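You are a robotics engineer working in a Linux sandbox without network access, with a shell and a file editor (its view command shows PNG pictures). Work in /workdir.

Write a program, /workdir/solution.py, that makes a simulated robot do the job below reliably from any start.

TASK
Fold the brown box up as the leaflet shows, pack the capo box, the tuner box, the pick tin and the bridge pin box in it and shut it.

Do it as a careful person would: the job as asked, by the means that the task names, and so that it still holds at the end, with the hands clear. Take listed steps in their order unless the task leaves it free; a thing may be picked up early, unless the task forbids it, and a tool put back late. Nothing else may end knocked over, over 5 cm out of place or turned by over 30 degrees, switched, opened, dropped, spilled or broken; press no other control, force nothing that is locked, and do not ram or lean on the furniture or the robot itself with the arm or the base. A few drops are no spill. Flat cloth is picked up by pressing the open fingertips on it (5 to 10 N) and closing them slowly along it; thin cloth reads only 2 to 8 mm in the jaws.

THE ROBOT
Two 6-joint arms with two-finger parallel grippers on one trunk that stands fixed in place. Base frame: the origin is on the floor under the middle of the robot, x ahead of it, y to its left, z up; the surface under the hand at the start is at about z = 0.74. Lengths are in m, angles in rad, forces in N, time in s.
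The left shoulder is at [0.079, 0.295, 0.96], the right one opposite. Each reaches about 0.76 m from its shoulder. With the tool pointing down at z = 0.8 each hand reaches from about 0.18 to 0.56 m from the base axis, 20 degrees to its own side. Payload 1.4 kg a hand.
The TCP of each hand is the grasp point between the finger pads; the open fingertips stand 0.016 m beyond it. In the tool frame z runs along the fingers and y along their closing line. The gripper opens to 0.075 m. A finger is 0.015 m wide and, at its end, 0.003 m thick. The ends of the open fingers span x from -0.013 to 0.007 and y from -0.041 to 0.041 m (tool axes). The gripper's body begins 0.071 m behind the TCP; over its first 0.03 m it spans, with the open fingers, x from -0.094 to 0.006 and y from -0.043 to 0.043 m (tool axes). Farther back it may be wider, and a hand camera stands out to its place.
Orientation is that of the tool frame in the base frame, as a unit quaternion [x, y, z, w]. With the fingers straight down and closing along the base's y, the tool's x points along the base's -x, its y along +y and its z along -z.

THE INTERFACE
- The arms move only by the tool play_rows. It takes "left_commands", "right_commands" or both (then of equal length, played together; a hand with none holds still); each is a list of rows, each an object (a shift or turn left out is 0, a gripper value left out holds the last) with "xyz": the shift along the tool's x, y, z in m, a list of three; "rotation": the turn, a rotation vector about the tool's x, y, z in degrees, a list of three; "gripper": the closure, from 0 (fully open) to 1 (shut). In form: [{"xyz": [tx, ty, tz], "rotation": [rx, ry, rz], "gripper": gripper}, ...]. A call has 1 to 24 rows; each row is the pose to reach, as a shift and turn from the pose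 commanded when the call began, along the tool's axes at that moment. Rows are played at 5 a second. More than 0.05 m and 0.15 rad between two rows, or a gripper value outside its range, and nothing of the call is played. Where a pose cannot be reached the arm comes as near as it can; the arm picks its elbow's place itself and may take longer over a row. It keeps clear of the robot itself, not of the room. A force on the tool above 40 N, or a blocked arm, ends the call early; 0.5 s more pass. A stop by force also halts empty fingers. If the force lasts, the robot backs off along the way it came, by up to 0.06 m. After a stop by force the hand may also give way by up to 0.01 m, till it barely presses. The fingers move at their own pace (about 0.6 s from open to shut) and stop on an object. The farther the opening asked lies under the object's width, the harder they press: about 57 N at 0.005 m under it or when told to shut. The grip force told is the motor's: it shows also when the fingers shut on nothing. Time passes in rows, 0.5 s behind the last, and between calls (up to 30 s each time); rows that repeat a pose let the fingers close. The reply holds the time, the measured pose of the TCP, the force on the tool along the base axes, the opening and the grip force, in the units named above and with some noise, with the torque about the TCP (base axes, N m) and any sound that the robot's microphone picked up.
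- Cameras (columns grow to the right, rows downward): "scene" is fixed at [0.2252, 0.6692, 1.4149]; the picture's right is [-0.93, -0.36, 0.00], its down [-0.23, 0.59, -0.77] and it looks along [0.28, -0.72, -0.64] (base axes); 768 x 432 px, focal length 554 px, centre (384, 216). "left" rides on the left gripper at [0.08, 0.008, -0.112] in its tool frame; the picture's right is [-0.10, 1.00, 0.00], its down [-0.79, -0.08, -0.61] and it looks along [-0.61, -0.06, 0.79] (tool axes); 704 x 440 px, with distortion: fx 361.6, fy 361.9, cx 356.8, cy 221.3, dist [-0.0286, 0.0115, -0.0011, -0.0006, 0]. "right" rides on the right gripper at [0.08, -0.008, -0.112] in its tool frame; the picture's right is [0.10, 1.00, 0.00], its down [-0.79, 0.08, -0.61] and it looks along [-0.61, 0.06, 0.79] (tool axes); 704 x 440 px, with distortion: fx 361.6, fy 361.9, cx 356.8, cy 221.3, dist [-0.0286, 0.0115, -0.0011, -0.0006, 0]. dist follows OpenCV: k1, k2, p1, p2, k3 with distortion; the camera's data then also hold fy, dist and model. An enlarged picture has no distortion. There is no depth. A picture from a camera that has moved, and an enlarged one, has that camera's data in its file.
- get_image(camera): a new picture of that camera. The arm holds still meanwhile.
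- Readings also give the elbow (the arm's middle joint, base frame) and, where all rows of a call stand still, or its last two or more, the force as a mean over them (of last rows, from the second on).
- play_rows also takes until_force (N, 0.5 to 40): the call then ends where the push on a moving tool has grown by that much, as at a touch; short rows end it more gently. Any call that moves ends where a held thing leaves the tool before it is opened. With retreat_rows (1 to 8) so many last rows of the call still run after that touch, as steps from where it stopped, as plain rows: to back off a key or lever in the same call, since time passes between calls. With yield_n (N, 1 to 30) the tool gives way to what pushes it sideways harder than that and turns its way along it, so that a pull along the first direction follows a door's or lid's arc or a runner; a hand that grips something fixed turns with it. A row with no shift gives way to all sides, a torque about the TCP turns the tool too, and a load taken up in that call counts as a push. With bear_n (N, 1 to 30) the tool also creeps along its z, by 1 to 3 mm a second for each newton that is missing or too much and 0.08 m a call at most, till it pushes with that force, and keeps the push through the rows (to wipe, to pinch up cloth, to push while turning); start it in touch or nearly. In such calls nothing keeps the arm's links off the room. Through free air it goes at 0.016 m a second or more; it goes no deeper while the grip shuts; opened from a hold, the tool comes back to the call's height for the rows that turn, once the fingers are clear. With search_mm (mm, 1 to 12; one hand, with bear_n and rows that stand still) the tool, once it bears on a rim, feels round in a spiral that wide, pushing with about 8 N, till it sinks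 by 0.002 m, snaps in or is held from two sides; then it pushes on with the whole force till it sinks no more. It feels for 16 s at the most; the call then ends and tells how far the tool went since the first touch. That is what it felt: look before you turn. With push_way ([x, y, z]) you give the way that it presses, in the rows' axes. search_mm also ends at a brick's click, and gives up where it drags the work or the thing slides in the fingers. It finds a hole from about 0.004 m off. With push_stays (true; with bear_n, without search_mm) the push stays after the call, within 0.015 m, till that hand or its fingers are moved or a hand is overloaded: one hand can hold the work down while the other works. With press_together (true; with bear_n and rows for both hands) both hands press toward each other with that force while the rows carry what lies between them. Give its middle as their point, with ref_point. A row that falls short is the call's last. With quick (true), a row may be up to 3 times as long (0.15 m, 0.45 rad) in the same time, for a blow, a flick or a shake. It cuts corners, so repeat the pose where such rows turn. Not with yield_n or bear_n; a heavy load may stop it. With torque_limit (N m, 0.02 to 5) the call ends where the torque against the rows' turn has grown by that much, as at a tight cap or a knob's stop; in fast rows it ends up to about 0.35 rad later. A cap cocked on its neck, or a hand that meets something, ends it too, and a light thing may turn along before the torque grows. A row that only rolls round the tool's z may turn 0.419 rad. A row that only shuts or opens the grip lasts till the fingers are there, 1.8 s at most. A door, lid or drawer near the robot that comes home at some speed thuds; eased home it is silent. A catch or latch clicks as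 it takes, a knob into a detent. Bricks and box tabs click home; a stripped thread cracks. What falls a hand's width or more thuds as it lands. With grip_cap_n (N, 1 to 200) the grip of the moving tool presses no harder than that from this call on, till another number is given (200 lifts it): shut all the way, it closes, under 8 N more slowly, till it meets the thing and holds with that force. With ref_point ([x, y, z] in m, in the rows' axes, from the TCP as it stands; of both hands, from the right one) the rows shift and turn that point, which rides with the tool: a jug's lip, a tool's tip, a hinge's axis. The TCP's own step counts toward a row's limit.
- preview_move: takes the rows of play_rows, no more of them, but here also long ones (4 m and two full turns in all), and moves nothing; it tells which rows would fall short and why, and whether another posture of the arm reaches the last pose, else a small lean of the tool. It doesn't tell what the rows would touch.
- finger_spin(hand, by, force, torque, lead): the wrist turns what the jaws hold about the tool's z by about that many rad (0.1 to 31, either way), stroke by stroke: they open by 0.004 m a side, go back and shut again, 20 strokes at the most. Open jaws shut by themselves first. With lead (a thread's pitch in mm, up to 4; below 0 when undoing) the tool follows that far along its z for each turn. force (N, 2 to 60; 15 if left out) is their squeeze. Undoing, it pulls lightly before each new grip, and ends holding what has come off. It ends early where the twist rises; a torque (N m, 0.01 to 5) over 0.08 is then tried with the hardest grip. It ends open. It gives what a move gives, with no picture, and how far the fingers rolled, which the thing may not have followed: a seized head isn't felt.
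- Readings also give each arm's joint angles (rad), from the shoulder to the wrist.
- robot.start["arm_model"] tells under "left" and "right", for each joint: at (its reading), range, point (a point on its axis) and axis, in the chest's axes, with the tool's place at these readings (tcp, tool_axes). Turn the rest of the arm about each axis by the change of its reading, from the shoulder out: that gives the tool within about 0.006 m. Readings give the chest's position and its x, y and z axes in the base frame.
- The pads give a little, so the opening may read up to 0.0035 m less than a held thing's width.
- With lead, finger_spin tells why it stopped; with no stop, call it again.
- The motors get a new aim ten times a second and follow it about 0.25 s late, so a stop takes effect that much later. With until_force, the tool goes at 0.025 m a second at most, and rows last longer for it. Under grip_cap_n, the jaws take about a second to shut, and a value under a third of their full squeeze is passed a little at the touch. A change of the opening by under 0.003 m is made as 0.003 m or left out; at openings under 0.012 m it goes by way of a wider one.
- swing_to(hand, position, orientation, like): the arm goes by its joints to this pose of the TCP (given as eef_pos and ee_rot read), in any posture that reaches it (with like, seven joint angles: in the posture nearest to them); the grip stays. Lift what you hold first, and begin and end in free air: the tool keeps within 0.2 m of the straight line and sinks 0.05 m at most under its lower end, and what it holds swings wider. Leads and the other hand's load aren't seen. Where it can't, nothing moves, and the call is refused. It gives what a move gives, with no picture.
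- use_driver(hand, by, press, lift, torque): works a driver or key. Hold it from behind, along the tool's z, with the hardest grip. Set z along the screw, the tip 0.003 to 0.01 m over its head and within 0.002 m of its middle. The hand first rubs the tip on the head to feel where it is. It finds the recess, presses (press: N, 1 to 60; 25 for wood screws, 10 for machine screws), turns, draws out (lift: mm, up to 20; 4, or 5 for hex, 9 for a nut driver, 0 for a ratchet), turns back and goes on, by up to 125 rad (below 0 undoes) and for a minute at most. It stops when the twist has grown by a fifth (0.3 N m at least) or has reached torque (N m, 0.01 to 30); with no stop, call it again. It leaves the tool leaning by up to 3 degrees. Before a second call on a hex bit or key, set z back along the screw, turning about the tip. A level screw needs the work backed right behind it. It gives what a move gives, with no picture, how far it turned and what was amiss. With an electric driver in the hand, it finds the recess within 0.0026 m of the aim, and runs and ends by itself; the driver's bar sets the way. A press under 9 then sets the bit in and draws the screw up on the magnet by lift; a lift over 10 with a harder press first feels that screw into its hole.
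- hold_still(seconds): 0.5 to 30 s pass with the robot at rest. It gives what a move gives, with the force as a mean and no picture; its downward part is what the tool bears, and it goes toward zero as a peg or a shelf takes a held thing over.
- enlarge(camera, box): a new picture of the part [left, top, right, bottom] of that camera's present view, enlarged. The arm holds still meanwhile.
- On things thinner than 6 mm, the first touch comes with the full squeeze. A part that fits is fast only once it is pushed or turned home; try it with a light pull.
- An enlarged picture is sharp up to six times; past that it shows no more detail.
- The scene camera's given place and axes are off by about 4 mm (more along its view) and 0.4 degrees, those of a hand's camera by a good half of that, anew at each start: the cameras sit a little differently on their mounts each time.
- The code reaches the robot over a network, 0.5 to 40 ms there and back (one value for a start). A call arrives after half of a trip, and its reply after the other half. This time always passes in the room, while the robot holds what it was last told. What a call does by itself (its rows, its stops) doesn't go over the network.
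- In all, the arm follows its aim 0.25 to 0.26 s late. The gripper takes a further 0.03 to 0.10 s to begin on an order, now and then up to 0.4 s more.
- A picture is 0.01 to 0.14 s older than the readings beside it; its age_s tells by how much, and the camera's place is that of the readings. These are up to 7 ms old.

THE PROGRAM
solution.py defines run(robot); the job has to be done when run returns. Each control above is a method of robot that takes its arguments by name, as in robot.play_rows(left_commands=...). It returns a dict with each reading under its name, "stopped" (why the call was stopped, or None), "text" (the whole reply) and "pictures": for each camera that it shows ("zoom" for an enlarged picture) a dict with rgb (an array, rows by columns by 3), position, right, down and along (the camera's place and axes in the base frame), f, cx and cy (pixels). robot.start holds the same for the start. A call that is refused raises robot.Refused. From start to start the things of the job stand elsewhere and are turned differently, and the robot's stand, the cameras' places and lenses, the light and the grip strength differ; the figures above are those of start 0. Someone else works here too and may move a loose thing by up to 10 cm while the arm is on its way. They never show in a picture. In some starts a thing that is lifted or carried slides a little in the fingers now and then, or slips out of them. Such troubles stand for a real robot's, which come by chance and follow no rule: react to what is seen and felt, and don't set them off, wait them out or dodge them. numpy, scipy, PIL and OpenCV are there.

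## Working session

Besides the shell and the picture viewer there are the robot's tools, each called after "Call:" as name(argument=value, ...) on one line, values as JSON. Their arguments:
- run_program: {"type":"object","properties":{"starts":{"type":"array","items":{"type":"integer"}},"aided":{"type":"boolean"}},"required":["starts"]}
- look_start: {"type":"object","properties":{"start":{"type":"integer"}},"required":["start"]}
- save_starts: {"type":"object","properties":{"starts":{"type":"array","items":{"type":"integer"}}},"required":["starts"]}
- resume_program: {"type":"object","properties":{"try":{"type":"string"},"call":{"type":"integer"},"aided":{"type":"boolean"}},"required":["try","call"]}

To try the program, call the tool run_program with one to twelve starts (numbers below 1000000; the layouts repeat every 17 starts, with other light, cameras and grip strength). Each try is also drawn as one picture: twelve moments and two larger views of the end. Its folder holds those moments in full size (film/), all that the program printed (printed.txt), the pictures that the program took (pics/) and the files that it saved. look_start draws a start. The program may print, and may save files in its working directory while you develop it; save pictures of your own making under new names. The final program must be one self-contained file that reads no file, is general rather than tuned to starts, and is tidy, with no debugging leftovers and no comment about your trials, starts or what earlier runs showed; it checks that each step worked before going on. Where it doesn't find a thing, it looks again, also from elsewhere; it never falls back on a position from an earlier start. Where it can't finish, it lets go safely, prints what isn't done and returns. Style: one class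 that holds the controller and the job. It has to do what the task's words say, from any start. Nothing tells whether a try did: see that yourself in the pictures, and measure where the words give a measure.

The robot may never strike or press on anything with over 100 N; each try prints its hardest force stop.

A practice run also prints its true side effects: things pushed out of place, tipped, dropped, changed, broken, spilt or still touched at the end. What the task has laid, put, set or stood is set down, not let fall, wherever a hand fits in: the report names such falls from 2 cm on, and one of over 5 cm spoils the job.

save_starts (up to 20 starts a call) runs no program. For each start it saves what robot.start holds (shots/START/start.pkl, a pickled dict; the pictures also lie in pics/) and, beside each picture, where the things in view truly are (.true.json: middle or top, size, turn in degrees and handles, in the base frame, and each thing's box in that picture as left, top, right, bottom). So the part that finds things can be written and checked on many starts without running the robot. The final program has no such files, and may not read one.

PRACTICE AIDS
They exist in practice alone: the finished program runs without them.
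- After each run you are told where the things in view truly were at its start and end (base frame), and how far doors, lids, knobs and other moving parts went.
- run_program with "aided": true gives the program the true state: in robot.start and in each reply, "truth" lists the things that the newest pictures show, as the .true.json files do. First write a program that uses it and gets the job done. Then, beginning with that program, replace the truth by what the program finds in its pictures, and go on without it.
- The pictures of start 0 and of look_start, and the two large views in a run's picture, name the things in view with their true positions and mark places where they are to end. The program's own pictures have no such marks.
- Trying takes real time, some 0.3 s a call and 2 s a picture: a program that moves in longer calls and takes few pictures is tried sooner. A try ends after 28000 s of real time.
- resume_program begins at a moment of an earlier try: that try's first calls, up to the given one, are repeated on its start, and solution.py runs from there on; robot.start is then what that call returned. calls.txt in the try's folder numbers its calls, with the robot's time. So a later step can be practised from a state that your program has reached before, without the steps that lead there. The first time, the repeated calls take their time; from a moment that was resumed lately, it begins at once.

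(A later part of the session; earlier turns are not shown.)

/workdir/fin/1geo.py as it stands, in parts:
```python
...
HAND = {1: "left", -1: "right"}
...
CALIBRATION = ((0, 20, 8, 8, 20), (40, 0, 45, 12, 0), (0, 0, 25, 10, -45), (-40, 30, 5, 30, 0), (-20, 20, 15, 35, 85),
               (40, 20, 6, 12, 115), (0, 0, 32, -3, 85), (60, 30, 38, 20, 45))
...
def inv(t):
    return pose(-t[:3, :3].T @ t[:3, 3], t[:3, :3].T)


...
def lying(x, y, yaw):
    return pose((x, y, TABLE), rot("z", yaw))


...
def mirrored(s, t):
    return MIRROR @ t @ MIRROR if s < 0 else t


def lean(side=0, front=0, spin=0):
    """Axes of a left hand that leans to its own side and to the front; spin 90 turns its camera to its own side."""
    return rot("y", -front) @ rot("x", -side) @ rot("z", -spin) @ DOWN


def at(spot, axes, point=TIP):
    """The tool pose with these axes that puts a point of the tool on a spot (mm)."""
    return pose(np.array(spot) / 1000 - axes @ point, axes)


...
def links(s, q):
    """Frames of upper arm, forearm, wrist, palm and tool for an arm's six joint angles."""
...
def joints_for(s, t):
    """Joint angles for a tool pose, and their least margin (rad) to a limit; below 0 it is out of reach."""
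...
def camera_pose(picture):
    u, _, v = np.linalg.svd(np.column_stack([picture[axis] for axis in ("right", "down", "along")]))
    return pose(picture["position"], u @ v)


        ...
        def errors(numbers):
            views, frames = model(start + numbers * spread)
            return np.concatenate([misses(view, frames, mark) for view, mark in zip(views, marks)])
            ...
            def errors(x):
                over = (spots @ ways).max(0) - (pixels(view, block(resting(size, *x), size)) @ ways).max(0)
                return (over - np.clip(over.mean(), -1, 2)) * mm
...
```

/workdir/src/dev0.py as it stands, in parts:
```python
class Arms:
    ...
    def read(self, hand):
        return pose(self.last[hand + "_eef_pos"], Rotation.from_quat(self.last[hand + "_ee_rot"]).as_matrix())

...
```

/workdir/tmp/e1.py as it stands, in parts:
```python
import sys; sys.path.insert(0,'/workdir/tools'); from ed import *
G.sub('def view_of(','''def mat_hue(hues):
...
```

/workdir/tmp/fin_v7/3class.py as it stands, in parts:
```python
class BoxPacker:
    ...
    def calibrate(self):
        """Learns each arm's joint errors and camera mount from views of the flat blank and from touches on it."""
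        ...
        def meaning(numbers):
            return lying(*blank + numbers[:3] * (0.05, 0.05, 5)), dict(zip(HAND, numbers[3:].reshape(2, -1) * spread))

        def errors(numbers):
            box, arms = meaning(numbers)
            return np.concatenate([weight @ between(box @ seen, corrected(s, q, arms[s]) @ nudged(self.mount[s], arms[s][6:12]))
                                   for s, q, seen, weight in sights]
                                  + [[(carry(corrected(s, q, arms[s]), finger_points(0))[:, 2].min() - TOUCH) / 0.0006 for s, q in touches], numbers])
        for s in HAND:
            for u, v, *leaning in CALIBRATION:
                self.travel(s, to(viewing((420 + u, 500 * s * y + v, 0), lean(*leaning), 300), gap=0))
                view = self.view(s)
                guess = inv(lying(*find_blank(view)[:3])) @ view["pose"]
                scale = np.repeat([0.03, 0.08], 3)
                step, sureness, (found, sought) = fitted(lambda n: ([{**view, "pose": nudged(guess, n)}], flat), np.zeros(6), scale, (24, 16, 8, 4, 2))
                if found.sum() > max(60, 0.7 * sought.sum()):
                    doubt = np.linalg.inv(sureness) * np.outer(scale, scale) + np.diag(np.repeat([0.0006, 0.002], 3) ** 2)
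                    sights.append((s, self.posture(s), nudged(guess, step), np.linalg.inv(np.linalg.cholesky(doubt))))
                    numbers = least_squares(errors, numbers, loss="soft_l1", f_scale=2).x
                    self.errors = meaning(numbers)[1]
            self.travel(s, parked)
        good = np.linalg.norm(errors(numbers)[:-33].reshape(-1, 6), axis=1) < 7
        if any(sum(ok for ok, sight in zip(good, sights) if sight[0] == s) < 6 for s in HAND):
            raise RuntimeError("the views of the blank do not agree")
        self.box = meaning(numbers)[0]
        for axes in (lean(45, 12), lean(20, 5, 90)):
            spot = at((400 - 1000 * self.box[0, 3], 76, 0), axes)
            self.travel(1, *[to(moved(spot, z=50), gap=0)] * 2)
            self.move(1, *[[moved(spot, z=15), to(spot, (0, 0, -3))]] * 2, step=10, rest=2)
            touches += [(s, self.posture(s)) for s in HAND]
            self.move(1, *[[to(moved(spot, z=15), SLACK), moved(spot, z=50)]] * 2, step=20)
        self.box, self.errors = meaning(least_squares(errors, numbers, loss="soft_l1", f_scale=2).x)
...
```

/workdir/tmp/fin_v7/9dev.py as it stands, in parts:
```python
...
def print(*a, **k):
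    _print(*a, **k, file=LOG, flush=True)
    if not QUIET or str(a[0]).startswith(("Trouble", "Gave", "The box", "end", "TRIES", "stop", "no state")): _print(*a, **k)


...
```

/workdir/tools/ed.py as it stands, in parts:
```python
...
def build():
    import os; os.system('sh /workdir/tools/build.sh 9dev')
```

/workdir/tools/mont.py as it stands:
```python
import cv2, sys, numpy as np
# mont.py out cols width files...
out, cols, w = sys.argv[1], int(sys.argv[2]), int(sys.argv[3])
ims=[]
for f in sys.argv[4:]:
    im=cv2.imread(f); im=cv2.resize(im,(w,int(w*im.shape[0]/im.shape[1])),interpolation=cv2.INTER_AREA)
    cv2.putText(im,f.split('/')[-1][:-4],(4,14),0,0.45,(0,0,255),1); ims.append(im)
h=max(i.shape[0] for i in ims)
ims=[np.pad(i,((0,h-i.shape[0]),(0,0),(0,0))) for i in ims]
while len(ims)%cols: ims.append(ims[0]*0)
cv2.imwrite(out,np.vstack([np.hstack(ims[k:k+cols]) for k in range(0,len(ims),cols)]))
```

```bash
cd /workdir; cat fin/9dev.py; head -20 runs/149_start107/log.txt | cut -c1-250
```

```text
# ================================================================================ development wrapper
import glob, pickle, time as _time, traceback
QUIET, STATE = False, None
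exec(open("/workdir/fin/opts.py").read())
NAMES = {"left side": ("side", 1), "right side": ("side", -1), "left front ear": ("fear", 1), "right front ear": ("fear", -1),
         "left back ear": ("bear", 1), "right back ear": ("bear", -1), "front wall": ("front", 0), "wall top": ("top", 0),
         "inner wall": ("inner", 0), "back wall": ("back", 0), "lid": ("lid", 0), "left lid wing": ("wing", 1), "right lid wing": ("wing", -1),
         "lid flap": ("tuck", 0)}


LOG, _print = open("log.txt", "w"), print


def print(*a, **k):
    _print(*a, **k, file=LOG, flush=True)
    if not QUIET or str(a[0]).startswith(("Trouble", "Gave", "The box", "end", "TRIES", "stop", "no state")): _print(*a, **k)


def short(c):
    return {1: "L", -1: "R", 0: ""}[c[1]] + c[0]


_matches = matches


def matches(view, name, places, size):
    shares = _matches(view, name, places, size)
    if len(places) > 1: print("   slid", name, "share %.2f" % shares.max(), 2 * shares.argmax() - 36)
    else: print("   under", name, "%.2f" % shares[0])
    return shares


class Dev(BoxPacker):
    calls, trace, truths, troubles = 0, False, {}, ()

    def call(self, control, **arguments):
        self.calls += 1
        reply = super().call(control, **arguments)
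        for line in reply["text"].split("\n"):
            if "heard" in line or "short by" in line and control != "preview_move": print("   >> call %d t=%.1f" % (self.calls, reply["time"]), line[:150])
        if reply["stopped"]: print("   >> call %d t=%.1f stopped:" % (self.calls, reply["time"]), reply["stopped"][:110])
        return reply

    def truth(self):
        out = {}
        for t in self.last.get("truth") or []:
            n = t["name"]
            if n == "brown box": out["box"] = np.array([*t["centre"], (t["yaw"] + 90 + 90) % 180 - 90, t["tilt"]])
            elif n.startswith("brown box") and "now" in t: out[NAMES.get(n[10:], (n[10:], 0))] = t["now"]
            elif n in THINGS: out[n] = np.array([*t["centre"], t["yaw"], t["tilt"]])
            if n == "brown box lid": lid = t
        if ("lid", 0) in out and ("back", 0) not in out and "box" in out:
            b = np.arange(-5, 95, 0.5)
            u, z = 1000 * carry(inv(lying(*out["box"][[0, 1, 3]])), lid["centre"])[::2]
            out["back", 0] = b[np.argmin(abs(69 + 1.4j + 45 * np.exp(1j * np.radians(b)) + 63 * np.exp(1j * np.radians(b + lid["now"])) - u - 1j * z))]
        return out

    def state(self, label=""):
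        T = self.truth()
        b = T.get("box")
        print(label, "c%d t=%.0f" % (self.calls, self.last["time"]), "" if b is None else "box %.0f %.0f z%.0f yaw %.0f tilt %.0f" % (*(1000 * b[:3]), *b[3:]),
              " ".join("%s=%.0f" % (short(c), T[c]) for c in T if isinstance(c, tuple) and abs(T[c]) > 1.5 and (not WATCH or c[0] in WATCH)))

    def tell(self, s):
        t = self.local(s, self.tool(s))
        return "%s tip %s err %s gap %.1f" % (HAND[s][0], (carry(t, TIP) * 1000).round(0), ((carry(t, TIP) - carry(self.here(s), TIP)) * 1000).round(0), self.opening(s))

    def move(self, s, mine, others=(), **options):
        super().move(s, mine, others, **options)
        if self.trace:
            line = traceback.extract_stack()[-2]
            self.state("  %s:%d" % (line.name, line.lineno))
            print("        ", self.tell(1), "|", self.tell(-1))
            if SNAP and line.name != "travel": self.zoom()

    def zoom(self, w=300):
        c = self.scene
        d = carry(self.box, (0.02, 0, 0.03)) - c["position"]; z = d @ c["along"]
        x, y = c["cx"] + c["f"] * (d @ c["right"]) / z, c["cy"] + c["f"] * (d @ c["down"]) / z
        x, y = np.clip(x, w / 2, 768 - w / 2), np.clip(y, w * .28, 432 - w * .28)
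        self.calls += 1
        self.robot.enlarge(camera="scene", box=[int(x - w / 2), int(y - w * .28), int(x + w / 2), int(y + w * .28)])

    def calibrate(self):
        t0 = _time.process_time()
        super().calibrate()
        print("calibrated t=%.0f cpu %.1f" % (self.last["time"], _time.process_time() - t0), "box", (place_of(self.box) * (1000, 1000, 1)).round(1))
        for s in HAND:
            e = self.errors[s]
            print("  ", HAND[s], np.degrees(e[:6]).round(1), (1000 * e[6:9]).round(1), np.degrees(e[9:12]).round(2), (1000 * e[12:]).round(1))

    def look(self):
        keep = {k: v for k, v in vars(self).items() if k not in ("robot", "views", "last", "trace")}
        keep["last"] = {k: v for k, v in self.last.items() if k != "pictures"}
        pickle.dump(keep, open("state_%d_%.2f.pkl" % (self.calls, self.last["time"]), "wb"))
        resume, t0 = self.calls, _time.process_time()
        super().look()
        T = self.truth()
        text = " ".join("%s=%.0f%s" % (short(c), self.folds[c], "(%.0f)" % T[c] if c in T and abs(T[c] - self.folds[c]) > 3 else "")
                        for c in CREASES if abs(self.folds[c]) > 3 or abs(T.get(c, 0)) > 3)
        p = place_of(self.box) * (1000, 1000, 1)
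        off = "" if "box" not in T else " off %.0f %.0f %.0f" % tuple(p - T["box"][[0, 1, 3]] * (1000, 1000, 1))
        text = " ".join("%s=%.0f%s" % (short(c), self.folds[c], "(%.0f)" % T[c] if c in T and abs(T[c] - self.folds[c]) > 2 else "")
                        for c in CREASES if (c[0] in self.worked and max(abs(self.folds[c]), abs(T.get(c, 0))) > 3) or abs(T.get(c, self.folds[c]) - self.folds[c]) > 10)
        print("  look[%d] t=%.0f box %.0f %.0f %.0f%s %s" % (resume, self.last["time"], *p, off, text))

    def find(self, name):
        s = super().find(name)
        T, p = self.truth().get(name), self.things[name]
        print("   found", HAND[s], (place_of(p[0]) * (1000, 1000, 1)).round(0), p[1], "true", None if T is None else (T * (1000, 1000, 1000, 1, 1)).round(0))
        return s

    def plan(self, s, name):
        c = self.calls
        result = super().plan(s, name)
        hold, width, slot = result or (None,) * 3
        print("   previews", self.calls - c)
        if hold is not None: print("   plan", "width", width, "tool z", hold[:3, 2].round(2), "slot", (place_of(inv(self.box) @ slot) * (1000, 1000, 1)).round(0), "z %.0f" % (1000 * (slot[2, 3] - TABLE)))
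        return result

    def inspect(self, s):
        super().inspect(s)
        T = self.truth()
        for name in THINGS:
            if name in self.things or name in T:
                est = (place_of(inv(self.box) @ self.things[name][0]) * (1000, 1000, 1)).round(0) if name in self.things else None
                true = None
                if name in T and "box" in T:
                    true = np.r_[1000 * carry(inv(lying(*T["box"][[0, 1, 3]])), T[name][:3]), (T[name][3] - T["box"][3]) % 180, T[name][4]].round(0)
                if self.packed(name) or (true is not None and abs(true[1]) < 90): print("   inspect", name, est, self.packed(name), "true", true)

    def attempt(self, name, step, *arguments):
        if name.startswith("looking"): return super().attempt(name, step)
        if any(name.startswith(k) and max(1, self.tries.count(name)) >= (STOP[k] if isinstance(STOP, dict) else STOP_AT) for k in STOP): raise SystemExit("stop before " + name)
        print("== %s %s" % (name, "" if not arguments or isinstance(arguments[0], str) else "%+.0f" % arguments[0]))
        self.trace = any(name.startswith(t) for t in TRACE)
        result = super().attempt(name, step, *arguments)
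        if not result: self.troubles += (name,)
        self.trace = False
        return result

    def run(self):
        if self.robot.start["time"] < 0.5:
            self.scene = {k: v for k, v in self.robot.start["pictures"]["scene"].items() if k != "rgb"}
            return super().run()
        try:
            self.work()
            print("The box is folded, packed and shut.")
        except RuntimeError as trouble:
            print("Gave up:", trouble)


def run(robot):
    np.set_printoptions(suppress=True, linewidth=200)
    if robot.start["time"] < 0.5:
        packer = Dev(robot)
    else:
        for f in sorted(glob.glob("/workdir/runs/%s/state_%s_*.pkl" % (STATE or ("*", "[0-9]*"))), reverse=True):
            if STATE:
                keep = pickle.load(open(f, "rb")); break
            if abs(float(f.split("_")[-1][:-4]) - robot.start["time"]) > 1.5: continue
            keep = pickle.load(open(f, "rb"))
            if np.allclose(keep["last"]["left_joint angles"], robot.start["left_joint angles"], atol=0.012) and np.allclose(keep["last"]["right_joint angles"], robot.start["right_joint angles"], atol=0.012):
                print("state", f[14:]); break
        else:
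            for camera in ("left", "right", "scene"): robot.get_image(camera=camera)
            robot.enlarge(camera="scene", box=[250, 0, 650, 225])
            return print("no state for", robot.start["text"][:1500])
        packer = Dev.__new__(Dev)
        vars(packer).update(keep, robot=robot, views=[])
        packer.last = {**keep["last"], **robot.start}
        vars(packer).pop("trace", None)
        vars(packer).setdefault("runs", [])
        if isinstance(packer.tries, dict): packer.tries, packer.lifted = [k for k, v in packer.tries.items() for _ in range(v)], {}
        if "seen" not in keep:
            older = [g for g in glob.glob(f.rsplit("/", 1)[0] + "/state_*") if int(g.split("_")[-2]) < int(f.split("_")[-2])]
            packer.seen = np.array(list((pickle.load(open(max(older, key=lambda g: int(g.split("_")[-2])), "rb")) if older else keep)["folds"].values()))
        if "stages" not in keep: packer.stages, packer.worked = ["tray_steps", "lid_steps", "packing_steps", "shutting_steps"], {c[0] for c in packer.worked}
    try:
        exec(PATCH, {**globals(), "packer": packer, "robot": robot})
        packer.run()
    except SystemExit as e:
        print(e)
    packer.state("end")
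    print("TRIES", {k: packer.tries.count(k) for k in packer.tries if packer.tries.count(k) > 1}, "troubles", packer.troubles)
    LOG.close()
== the calibration 
calibrated t=76 cpu 9.5 box [423.   -0.9   0.9]
   left [-0.  -1.6  0.6 -1.7 -0.3 -0.8] [ 0.1 -0.8  0.7] [-0.25 -0.14  0.06] [-3.5 -2.6 -1.8]
   right [-0.8 -1.8  0.7 -0.6 -0.6 -1.2] [-0.7 -0.7  4.3] [0.08 0.45 0.17] [-3.3  2.4 -3.8]
  look[46] t=80 box 422 -1 1 off -3 -3 -0 
== the right side -1
  look[66] t=131 box 421 0 0 off -3 -3 -1 Lside=11 Rside=94(92) Rfear=-41 Rbear=-41
== the left side +1
  look[82] t=163 box 420 -0 0 off -4 -2 -1 Lside=96(92) Rside=95(92) Lfear=-41 Rfear=-40 Lbear=-44 Rbear=-42
== the right ears -1
  look[95] t=194 box 420 0 0 off -4 -2 -1 Lside=96(92) Rside=96(92) Lfear=-41 Rfear=84 Lbear=-44(-42) Rbear=86
== the left ears +1
  look[108] t=225 box 421 0 0 off -3 -2 -1 Lside=98(92) Rside=97(92) Lfear=86(83) Rfear=84 Lbear=86 Rbear=86
== creasing the ends +1
  look[125] t=263 box 417 -4 -0 off -5 -2 -0 front=27(30) top=7(1) inner=63(60) back=12 Lside=96(88) Rside=93(87)
== the front wall +1
   >> call 141 t=283.6 stopped: stopped in row 2 (left hand): the held thing left the tool; the commanded pose is now the measured one
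   >> call 143 t=286.2 stopped: stopped in row 3 (left hand): the held thing left the tool; the commanded pose is now the measured one
   >> call 151 t=298.1 stopped: stopped in row 1 (left hand): the held thing left the tool; the commanded pose is now the measured one
   >> call 154 t=304.0 heard: click, click
```

```bash
cd /workdir; cat > tools/recal.py <<'E'
"""Replays the calibration on the saved pictures of runs; prints each view's share of outline found and its residual."""
import sys, json, glob, re
from multiprocessing import Pool
src=''.join(open('/workdir/fin/'+f).read() for f in ('1geo.py','2poses.py','3class.py'))
exec(src); cv2.setNumThreads(1)
def load(f):
    p=json.load(open(f[:-4]+'.json')); p['rgb']=cv2.imread(f)[...,::-1]; return p
MOUNT={}
def mount(s):
    r=np.array([[-0.10*s,1,0],[-0.79,-0.08*s,-0.61],[-0.61,-0.06*s,0.79]]).T
    st=__import__('pickle').load(open('/workdir/shots/0/start.pkl','rb'))
    q=np.delete(np.array(st[HAND[s]+'_joint angles']),2)
    return inv(links(s,q)[-1])@camera_pose(st['pictures'][HAND[s]])
class Stop(Exception): pass
class Fake(BoxPacker):
    def __init__(self,d):
        self.files={s:sorted(glob.glob(f'{d}/pics/*_{HAND[s]}.png'))[1:10] for s in HAND}
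        self.mount={s:mount(s) for s in HAND}; self.errors={s:np.zeros(15) for s in HAND}
        self.q={s:joints_for(s,mirrored(s,lying(0,0,0)@at((220,430,220),lean(10,10,20))))[0] for s in HAND}; self.parked=dict(self.q)
    def joints(self,s): return self.q[s]
    def lag(self,s): return np.zeros(6)
    def opening(self,s): return 0
    def swing(self,*a): pass
    def travel(self,*a): pass
    def move(self,*a,**k): raise Stop
    def call(self,control,camera):
        s=1 if camera=='left' else -1
        p=load(self.files[s].pop(0)); self.q={**self.parked,s:joints_for(s,camera_pose(p)@inv(self.mount[s]))[0]}
        return {'pictures':{camera:p}}
_fitted=fitted; LOGS=[]
def fitted(*a):
    r=_fitted(*a); LOGS.append(r[2][0].sum()/max(1,r[2][1].sum())); return r
def one(d):
    LOGS.clear(); f=Fake(d); res='?'
    try: f.calibrate()
    except Stop: res='ok'
    except RuntimeError as e: res='FAIL'
    return '%-14s %s %s max %.1f %.1f'%(d.split('/')[-1],res,' '.join('%2d'%(100*x) for x in LOGS),*[np.degrees(abs(f.errors[s][:6]).max()) for s in HAND])
if __name__=='__main__':
    runs={}
    for d in sorted(glob.glob('/workdir/runs/*_start*')):
        k=int(re.search(r'start(\d+)',d).group(1))
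        if glob.glob(d+'/pics/005_left.png') and glob.glob(d+'/pics/006_right.png') and (len(sys.argv)<2 or str(k) in sys.argv[1:]): runs[k]=d
    with Pool(2) as P:
        for line in P.imap(one,[runs[k] for k in sorted(runs)]): print(line,flush=True)
E
time OMP_NUM_THREADS=1 python3 tools/recal.py
```

```text
129_start34    ok 99 99 100 99 83 79 77 95 98 99 100 99 90 84 87 94 max 2.0 2.4
129_start37    ok 96 97 98 98 100 99 97 98 98 99 99 99 98 98 98 98 max 2.7 3.4
129_start39    ok 98 100 98 98 100 98 97 98 98 98 100 97 100 99 97 99 max 2.0 2.1
129_start40    ok 97 100 99 97 100 99 97 99 98 98 100 98 99 100 98 97 max 1.9 3.4
129_start41    ok 98 100 99 99 99 99 98 98 98 99 100 98 99 99 98 98 max 1.8 2.2
130_start42    ok 99 100 100 100 93 84 89 99 98 96 96 98 82 76 84 97 max 4.1 3.0
130_start43    ok 99 98 98 98 97 96 95 98 96 96 98 97 97 95 94 97 max 3.5 2.3
130_start44    ok 96 98 96 100 99 96 98 98 100 100 100 97 99 100 97 99 max 5.6 3.9
130_start47    ok 96 99 88 98 84 97 91 86 94 95 96 97 94 99 97 86 max 4.1 2.1
129_start48    ok 97 98 97 99 99 98 98 97 98 100 97 98 98 100 97 96 max 2.0 2.9
129_start52    ok 97 98 97 98 98 98 98 98 99 96 98 98 99 99 97 98 max 2.0 3.1
129_start53    ok 89 96 100 83 86 100 100 70 98 97 100 98 99 96 100 98 max 3.4 1.9
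130_start62    ok 97 98 100 99 98 99 98 99 100 98 100 98 99 100 98 97 max 1.8 2.8
130_start63    ok 99 100 100 97 89 82 85 98 100 97 100 98 85 77 84 99 max 2.1 2.1
130_start66    ok 97 97 99 99 86 85 86 96 98 98 97 99 92 84 90 95 max 3.3 1.9
130_start67    ok 99 100 100 99 99 99 98 99 99 98 100 97 97 100 99 98 max 2.2 4.5
141_start68    ok 98 99 100 99 83 79 77 95 96 96 100 98 88 83 86 90 max 2.0 2.4
141_start69    ok 98 96 99 98 98 98 97 98 99 98 98 98 99 99 98 99 max 1.9 3.2
141_start70    ok 98 95 92 97 98 100 100 66 100 97 100 98 98 98 99 98 max 3.4 2.0
141_start71    ok 99 99 98 98 100 99 97 97 97 98 99 99 98 98 97 98 max 3.1 3.4
140_start72    ok 100 98 100 100 95 100 97 97 98 97 100 97 96 100 98 98 max 2.4 3.1
141_start73    ok 98 100 98 97 100 99 97 99 97 95 100 98 100 99 96 99 max 1.8 2.1
141_start74    ok 97 100 99 96 99 99 97 99 98 98 99 98 99 100 99 97 max 1.9 3.5
141_start75    ok 99 99 98 98 98 99 98 97 98 99 99 98 99 98 99 98 max 1.7 2.2
143_start76    ok 100 100 100 100 93 82 88 98 99 96 100 98 84 77 86 97 max 4.2 3.0
143_start77    ok 99 98 98 99 98 95 95 97 98 99 100 96 97 95 95 98 max 3.7 2.3
140_start78    FAIL 30 23 100 100 99 96 98 98 100 100 100 98 98 100 98 100 max 4.8 3.6
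143_start79    ok 98 97 99 98 98 99 98 97 100 98 100 97 99 100 97 98 max 1.7 2.7
143_start80    ok 98 99 99 97 89 84 84 97 100 99 100 98 87 75 85 99 max 2.4 2.0
143_start81    ok 98 99 96 97 97 99 97 97 96 98 98 98 97 99 97 93 max 4.4 2.2
143_start82    ok 98 98 99 99 99 99 99 98 98 98 98 98 99 100 98 97 max 2.0 3.0
143_start83    ok 97 97 99 99 86 85 87 95 99 98 98 98 90 83 90 96 max 2.9 1.8
143_start84    ok 99 100 99 99 99 99 98 98 100 97 100 98 97 100 98 99 max 2.1 4.4
146_start85    ok 99 99 100 99 83 79 77 95 98 99 100 99 89 83 87 93 max 2.1 2.3
146_start86    ok 97 98 98 98 99 98 98 97 100 99 99 98 99 99 97 99 max 2.0 2.7
146_start87    ok 100 98 100 97 98 100 100 98 99 99 100 98 98 98 99 98 max 3.5 1.8
146_start88    ok 99 100 99 98 100 99 97 97 98 99 99 99 97 98 97 98 max 3.0 3.7
141_start89    ok 100 100 100 100 95 99 96 98 98 97 100 97 95 99 97 99 max 2.7 2.9
146_start90    ok 97 98 98 97 99 98 96 98 98 97 100 97 100 99 97 99 max 1.9 2.2
146_start91    ok 98 100 100 98 100 99 98 98 97 97 98 97 99 100 98 96 max 2.1 3.4
146_start92    ok 99 100 98 99 99 99 98 98 98 100 99 98 99 98 99 98 max 2.0 2.2
146_start93    ok 100 99 100 99 88 80 88 100 98 97 100 98 82 75 85 97 max 4.2 3.1
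146_start94    ok 99 97 98 98 98 95 95 95 98 99 99 97 97 95 95 97 max 3.4 2.4
146_start95    ok 97 98 100 100 99 96 98 98 100 100 100 97 99 100 98 99 max 5.6 3.9
146_start96    ok 97 98 100 99 98 99 98 98 100 97 100 97 99 100 98 97 max 1.8 2.6
146_start97    ok 99 99 100 97 89 85 85 97 100 99 100 98 85 77 84 98 max 2.4 2.0
149_start98    ok 97 98 90 98 91 99 93 90 92 97 95 97 91 99 97 87 max 4.3 2.1
149_start99    ok 98 99 98 99 99 99 99 98 98 98 97 98 98 100 97 98 max 2.0 3.0
149_start100   ok 96 97 99 99 85 85 86 96 100 99 99 98 91 84 89 91 max 3.3 2.0
149_start101   ok 99 100 100 99 99 99 98 97 99 95 94 96 97 100 98 98 max 2.2 4.5
149_start102   ok 97 100 99 97 83 79 77 94 97 100 98 98 88 84 86 94 max 1.9 2.6
149_start103   ok 97 94 98 99 98 98 98 98 98 96 98 98 99 98 96 98 max 1.8 3.3
149_start104   ok 98 98 100 98 98 100 100 98 98 99 100 98 98 96 99 98 max 3.3 1.8
149_start105   ok 95 96 98 98 100 99 97 97 98 98 99 99 97 98 97 98 max 3.0 3.4
149_start106   ok 100 99 100 100 98 100 98 97 98 97 100 98 96 100 97 99 max 2.6 3.1
149_start107   ok 98 100 98 96 100 99 97 98 97 96 98 98 99 99 96 99 max 2.0 2.2
149_start108   ok 97 99 100 97 100 99 99 99 98 98 100 98 100 100 100 98 max 2.2 3.6
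149_start109   ok 98 100 98 99 100 99 97 98 98 100 100 98 99 99 98 98 max 2.0 2.2
real	3m35.488s
user	7m2.111s
sys	0m2.372s
```

```bash
cd /workdir; head -8 runs/140_start78/log.txt | cut -c1-200; ls runs/140_start78/pics | grep png | head -24 | tr '\n' ' '; ls -d runs/*start78; python3 tools/mont.py tmp/m.png 2 560 $(ls runs/140_start78/pics/*_left.png | sed -n 2,5p)
```

```text
000_left.png 000_right.png 000_scene.png 005_left.png 006_right.png 010_left.png 012_left.png 015_left.png 017_left.png 020_left.png 022_left.png 024_left.png 027_left.png 031_right.png 033_right.png 036_right.png 038_right.png 041_right.png 043_right.png 046_right.png 048_right.png 060_left.png 061_right.png 070_left.png runs/140_start78head: cannot open 'runs/140_start78/log.txt' for reading: No such file or directory
```

View /workdir/tmp/m.png

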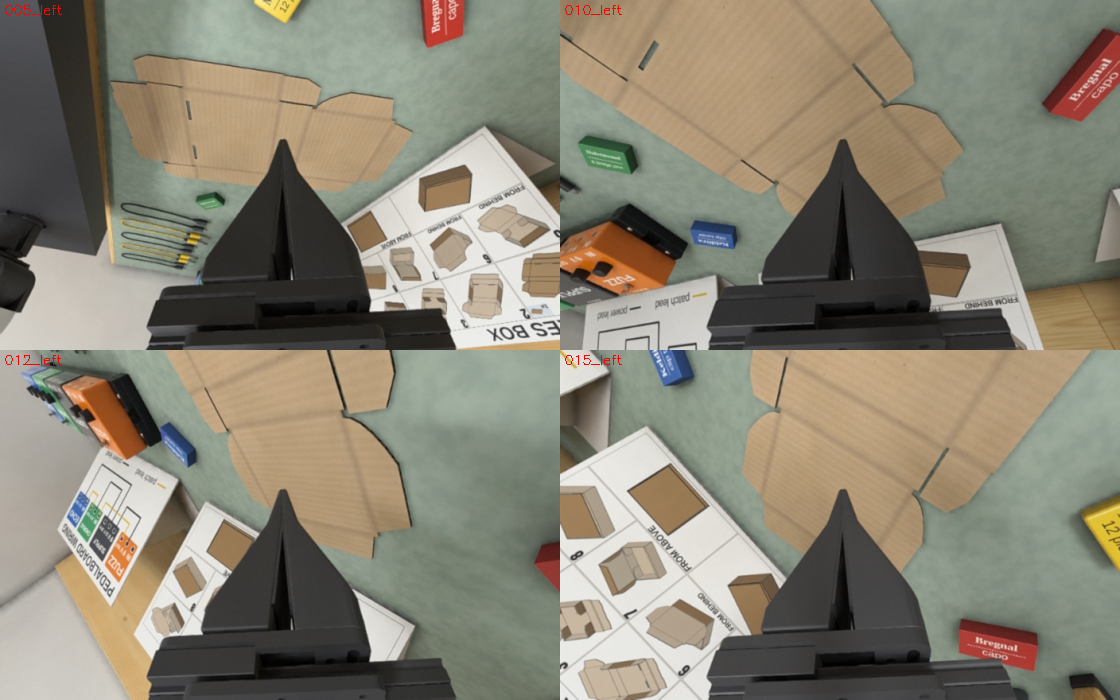

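```bash
cd /workdir; cat > tmp/e2.py <<'E'
import sys; sys.path.insert(0,'/workdir/tools'); from ed import *
C.sub('''            for u, v, *leaning in CALIBRATION:
''','''            todo = list(CALIBRATION)
            for u, v, *leaning in todo:
''')
C.sub('''                    self.errors = meaning(numbers)[1]
            self.travel(s, parked)
''','''                    self.errors = meaning(numbers)[1]
                elif len(todo) < 14:
                    todo.append((u, v, *leaning))
            self.travel(s, parked)
''')
build()
E
python3 tmp/e2.py; cp -r fin tmp/fin_v8; grep -n "todo" fin/3class.py
```

```text
258:            todo = list(CALIBRATION)
259:            for u, v, *leaning in todo:
270:                elif len(todo) < 14:
271:                    todo.append((u, v, *leaning))
933:            todo = [step for step in getattr(self, self.stages[0])() if not step[1]]
934:            if not todo:
937:            name, _, creases, step, argument = todo[0]
```

Call:
run_program(starts=[108,78,110,111,112,113,114,115,116,117,118,119], aided=true)

```text
start 108: the program ran to its end; ended at 743 s after 470 calls; force stops 0; side effects: none; picture: runs/150_start108/film.png
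truly, at the start (base frame, m): brown box middle [0.39, -0.003, 0.741], turned -98.0 degrees; capo box middle [0.272, 0.23, 0.749], turned 118.0 degrees; brown box inside top [0.391, -0.003, 0.743], turned -98.0 degrees; tuner box middle [0.324, -0.281, 0.749], turned 13.0 degrees; pick tin middle [0.458, 0.201, 0.748], turned 67.0 degrees; bridge pin box middle [0.443, -0.197, 0.748], turned -74.0 degrees; brown box left front ear middle [0.311, 0.118, 0.741], turned to -0.0 degrees (shut 90.0, open 0.0); brown box right front ear middle [0.282, -0.098, 0.741], turned to -0.0 degrees (shut 90.0, open 0.0); brown box right side middle [0.375, -0.111, 0.741], turned to 0.0 degrees (shut 90.0, open 0.0); brown box left side middle [0.404, 0.105, 0.741], turned to 0.0 degrees (shut 90.0, open 0.0); brown box front wall middle [0.299, 0.009, 0.741], turned to -0.0 degrees (shut 90.0, open 0.0); brown box wall top middle [0.273, 0.013, 0.741], turned to -0.0 degrees (shut 90.0, open 0.0); brown box inner wall middle [0.248, 0.016, 0.741], turned to 0.0 degrees (shut 90.0, open 0.0); brown box right back ear middle [0.466, -0.123, 0.741], turned to 0.0 degrees (shut 90.0, open 0.0); brown box left back ear middle [0.495, 0.093, 0.741], turned to 0.0 degrees (shut 90.0, open 0.0); brown box back wall middle [0.481, -0.015, 0.741], turned to -0.0 degrees (shut 90.0, open 0.0)
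truly, at the end (base frame, m): brown box middle [0.383, -0.004, 0.741], turned -89.0 degrees; brown box right lid wing middle [0.388, -0.086, 0.77], turned to 91.0 degrees (shut 90.0, open 0.0); brown box right side middle [0.384, -0.091, 0.764], turned to 89.2 degrees (shut 90.0, open 0.0); brown box left lid wing middle [0.386, 0.079, 0.77], turned to 88.6 degrees (shut 90.0, open 0.0); brown box left side middle [0.382, 0.083, 0.764], turned to 89.1 degrees (shut 90.0, open 0.0); brown box right front ear middle [0.318, -0.063, 0.764], turned to 89.6 degrees (shut 90.0, open 0.0); brown box left front ear middle [0.316, 0.054, 0.764], turned to 89.6 degrees (shut 90.0, open 0.0); brown box wall top middle [0.317, -0.005, 0.787], turned to 83.9 degrees (shut 90.0, open 0.0); brown box lid middle [0.39, -0.004, 0.787], turned to 92.3 degrees (shut 90.0, open 0.0); brown box lid flap middle [0.325, -0.005, 0.77], turned to 87.2 degrees (shut 90.0, open 0.0); brown box inner wall middle [0.321, -0.005, 0.765], turned to 95.2 degrees (shut 90.0, open 0.0); brown box front wall middle [0.314, -0.005, 0.764], turned to 89.4 degrees (shut 90.0, open 0.0); brown box back wall middle [0.453, -0.003, 0.764], turned to 87.1 degrees (shut 90.0, open 0.0); power plug middle [0.41, -0.341, 0.746], turned -90.0 degrees; power lead middle [0.302, -0.362, 0.743]; power plug middle [0.41, -0.383, 0.746], turned -90.0 degrees
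truly, parts that move: brown box left front ear turns from 90 (shut) to 0 (open) degrees: -0 at the start, -77.9 to 162.6 on the way, 89.6 at the end; brown box right front ear turns from 90 (shut) to 0 (open) degrees: -0 at the start, -75.5 to 161.4 on the way, 89.6 at the end; brown box right side turns from 90 (shut) to 0 (open) degrees: 0 at the start, 0 to 160 on the way, 89.2 at the end; brown box left side turns from 90 (shut) to 0 (open) degrees: 0 at the start, 0 to 160.7 on the way, 89.1 at the end; brown box front wall turns from 90 (shut) to 0 (open) degrees: -0 at the start, -3.6 to 90.7 on the way, 89.4 at the end; brown box wall top turns from 90 (shut) to 0 (open) degrees: -0 at the start, -1.4 to 85.5 on the way, 83.9 at the end; brown box inner wall turns from 90 (shut) to 0 (open) degrees: 0 at the start, -1.7 to 127.8 on the way, 95.2 at the end; brown box right back ear turns from 90 (shut) to 0 (open) degrees: 0 at the start, -75.5 to 169.2 on the way, 89.3 at the end
The box is folded, packed and shut.
end c470 t=742 box 383 -4 z741 yaw 1 tilt 0 Rwing=91 Rside=89 Lwing=89 Lside=89 Rfear=90 Lfear=90 top=84 lid=92 Rbear=89 Lbear=89 back=88
TRIES {'the left side': 2} troubles ()

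start 78: the program ran to its end; ended at 697 s after 436 calls; force stops 0; side effects: none; picture: runs/150_start78/film.png
truly, at the start (base frame, m): brown box middle [0.343, -0.073, 0.741], turned -74.0 degrees; capo box middle [0.481, 0.219, 0.749], turned 140.0 degrees; brown box inside top [0.344, -0.073, 0.743], turned -74.0 degrees; tuner box middle [0.532, -0.276, 0.749], turned -126.0 degrees; pick tin middle [0.328, 0.165, 0.748], turned 83.0 degrees; bridge pin box middle [0.356, -0.279, 0.748], turned 49.0 degrees; brown box right side middle [0.373, -0.178, 0.741], turned to 0.0 degrees (shut 90.0, open 0.0); brown box right front ear middle [0.282, -0.204, 0.741], turned to -0.0 degrees (shut 90.0, open 0.0); care case middle [0.287, 0.467, 0.756], turned -90.0 degrees; power plug middle [0.36, -0.391, 0.746], turned -90.0 degrees; brown box right back ear middle [0.46, -0.153, 0.741], turned to 0.0 degrees (shut 90.0, open 0.0); brown box front wall middle [0.255, -0.098, 0.741], turned to -0.0 degrees (shut 90.0, open 0.0); brown box wall top middle [0.23, -0.106, 0.741], turned to -0.0 degrees (shut 90.0, open 0.0); power plug middle [0.36, -0.433, 0.746], turned -90.0 degrees; wax pot middle [0.437, 0.407, 0.765], turned -90.0 degrees; power lead middle [0.252, -0.412, 0.743]
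truly, at the end (base frame, m): brown box middle [0.387, -0.03, 0.741], turned -91.0 degrees; brown box right lid wing middle [0.39, -0.113, 0.771], turned to 89.4 degrees (shut 90.0, open 0.0); brown box right side middle [0.386, -0.117, 0.764], turned to 89.3 degrees (shut 90.0, open 0.0); brown box left lid wing middle [0.393, 0.052, 0.771], turned to 88.9 degrees (shut 90.0, open 0.0); brown box left side middle [0.388, 0.056, 0.764], turned to 89.0 degrees (shut 90.0, open 0.0); brown box right front ear middle [0.32, -0.088, 0.764], turned to 89.6 degrees (shut 90.0, open 0.0); brown box left front ear middle [0.322, 0.029, 0.765], turned to 89.6 degrees (shut 90.0, open 0.0); brown box wall top middle [0.321, -0.029, 0.787], turned to 82.0 degrees (shut 90.0, open 0.0); brown box lid middle [0.394, -0.031, 0.788], turned to 91.9 degrees (shut 90.0, open 0.0); brown box lid flap middle [0.329, -0.03, 0.771], turned to 87.5 degrees (shut 90.0, open 0.0); brown box inner wall middle [0.325, -0.029, 0.765], turned to 97.0 degrees (shut 90.0, open 0.0); brown box front wall middle [0.318, -0.029, 0.764], turned to 89.4 degrees (shut 90.0, open 0.0); brown box back wall middle [0.457, -0.032, 0.764], turned to 87.1 degrees (shut 90.0, open 0.0); fret brush middle [0.442, 0.317, 0.76], turned -6.0 degrees; power plug middle [0.36, -0.391, 0.746], turned -90.0 degrees; power lead middle [0.252, -0.412, 0.743]
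truly, parts that move: brown box right side turns from 90 (shut) to 0 (open) degrees: 0 at the start, 0 to 159.4 on the way, 89.3 at the end; brown box right front ear turns from 90 (shut) to 0 (open) degrees: -0 at the start, -73.2 to 161.5 on the way, 89.6 at the end; brown box right back ear turns from 90 (shut) to 0 (open) degrees: 0 at the start, -73.1 to 166.8 on the way, 89.3 at the end; brown box front wall turns from 90 (shut) to 0 (open) degrees: -0 at the start, -5.5 to 90.7 on the way, 89.4 at the end; brown box wall top turns from 90 (shut) to 0 (open) degrees: -0 at the start, -1.4 to 83.1 on the way, 82 at the end; brown box inner wall turns from 90 (shut) to 0 (open) degrees: 0 at the start, -1.9 to 126.9 on the way, 97 at the end; brown box left back ear turns from 90 (shut) to 0 (open) degrees: 0 at the start, -71.9 to 171.7 on the way, 89.3 at the end; brown box left side turns from 90 (shut) to 0 (open) degrees: 0 at the start, 0 to 159.4 on the way, 89 at the end
The box is folded, packed and shut.
end c436 t=697 box 387 -30 z741 yaw -1 tilt 0 Rwing=89 Rside=89 Lwing=89 Lside=89 Rfear=90 Lfear=90 top=82 lid=92 Rbear=89 Lbear=89 back=88
TRIES {'drawing the blank out': 2} troubles ()

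start 110: the program ran to its end; ended at 709 s after 448 calls; force stops 0; side effects: none; picture: runs/150_start110/film.png
truly, at the start (base frame, m): brown box middle [0.301, 0.048, 0.741], turned -100.0 degrees; capo box middle [0.296, 0.251, 0.749], turned 150.0 degrees; brown box inside top [0.302, 0.048, 0.743], turned -100.0 degrees; tuner box middle [0.324, -0.208, 0.749], turned -77.0 degrees; pick tin middle [0.354, 0.35, 0.748], turned 167.0 degrees; bridge pin box middle [0.409, -0.165, 0.748], turned 94.0 degrees; brown box left side middle [0.32, 0.156, 0.741], turned to 0.0 degrees (shut 90.0, open 0.0); brown box left back ear middle [0.41, 0.139, 0.741], turned to 0.0 degrees (shut 90.0, open 0.0); brown box left front ear middle [0.227, 0.173, 0.741], turned to -0.0 degrees (shut 90.0, open 0.0); brown box right side middle [0.281, -0.059, 0.741], turned to 0.0 degrees (shut 90.0, open 0.0); fret brush middle [0.442, 0.417, 0.76], turned -6.0 degrees; brown box left lid wing middle [0.497, 0.113, 0.741], turned to 0.0 degrees (shut 90.0, open 0.0); brown box right front ear middle [0.189, -0.042, 0.741], turned to -0.0 degrees (shut 90.0, open 0.0); graphite bottle middle [0.512, 0.397, 0.769], turned -90.0 degrees; brown box right back ear middle [0.371, -0.075, 0.741], turned to 0.0 degrees (shut 90.0, open 0.0); brown box back wall middle [0.391, 0.032, 0.741], turned to -0.0 degrees (shut 90.0, open 0.0)
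truly, at the end (base frame, m): brown box middle [0.382, 0.024, 0.741], turned -92.0 degrees; brown box left lid wing middle [0.389, 0.105, 0.77], turned to 91.2 degrees (shut 90.0, open 0.0); brown box right lid wing middle [0.383, -0.058, 0.77], turned to 92.5 degrees (shut 90.0, open 0.0); brown box left side middle [0.385, 0.11, 0.764], turned to 89.3 degrees (shut 90.0, open 0.0); brown box right side middle [0.379, -0.063, 0.764], turned to 89.0 degrees (shut 90.0, open 0.0); brown box left front ear middle [0.318, 0.084, 0.764], turned to 89.6 degrees (shut 90.0, open 0.0); brown box right front ear middle [0.314, -0.032, 0.764], turned to 89.6 degrees (shut 90.0, open 0.0); brown box wall top middle [0.316, 0.026, 0.787], turned to 83.2 degrees (shut 90.0, open 0.0); brown box lid middle [0.389, 0.023, 0.787], turned to 92.1 degrees (shut 90.0, open 0.0); brown box lid flap middle [0.324, 0.026, 0.77], turned to 87.3 degrees (shut 90.0, open 0.0); brown box inner wall middle [0.32, 0.026, 0.765], turned to 95.8 degrees (shut 90.0, open 0.0); brown box front wall middle [0.313, 0.026, 0.764], turned to 89.4 degrees (shut 90.0, open 0.0); power plug middle [0.36, -0.291, 0.746], turned -90.0 degrees; brown box back wall middle [0.452, 0.021, 0.764], turned to 87.1 degrees (shut 90.0, open 0.0); power plug middle [0.36, -0.333, 0.746], turned -90.0 degrees; power lead middle [0.253, -0.312, 0.743]
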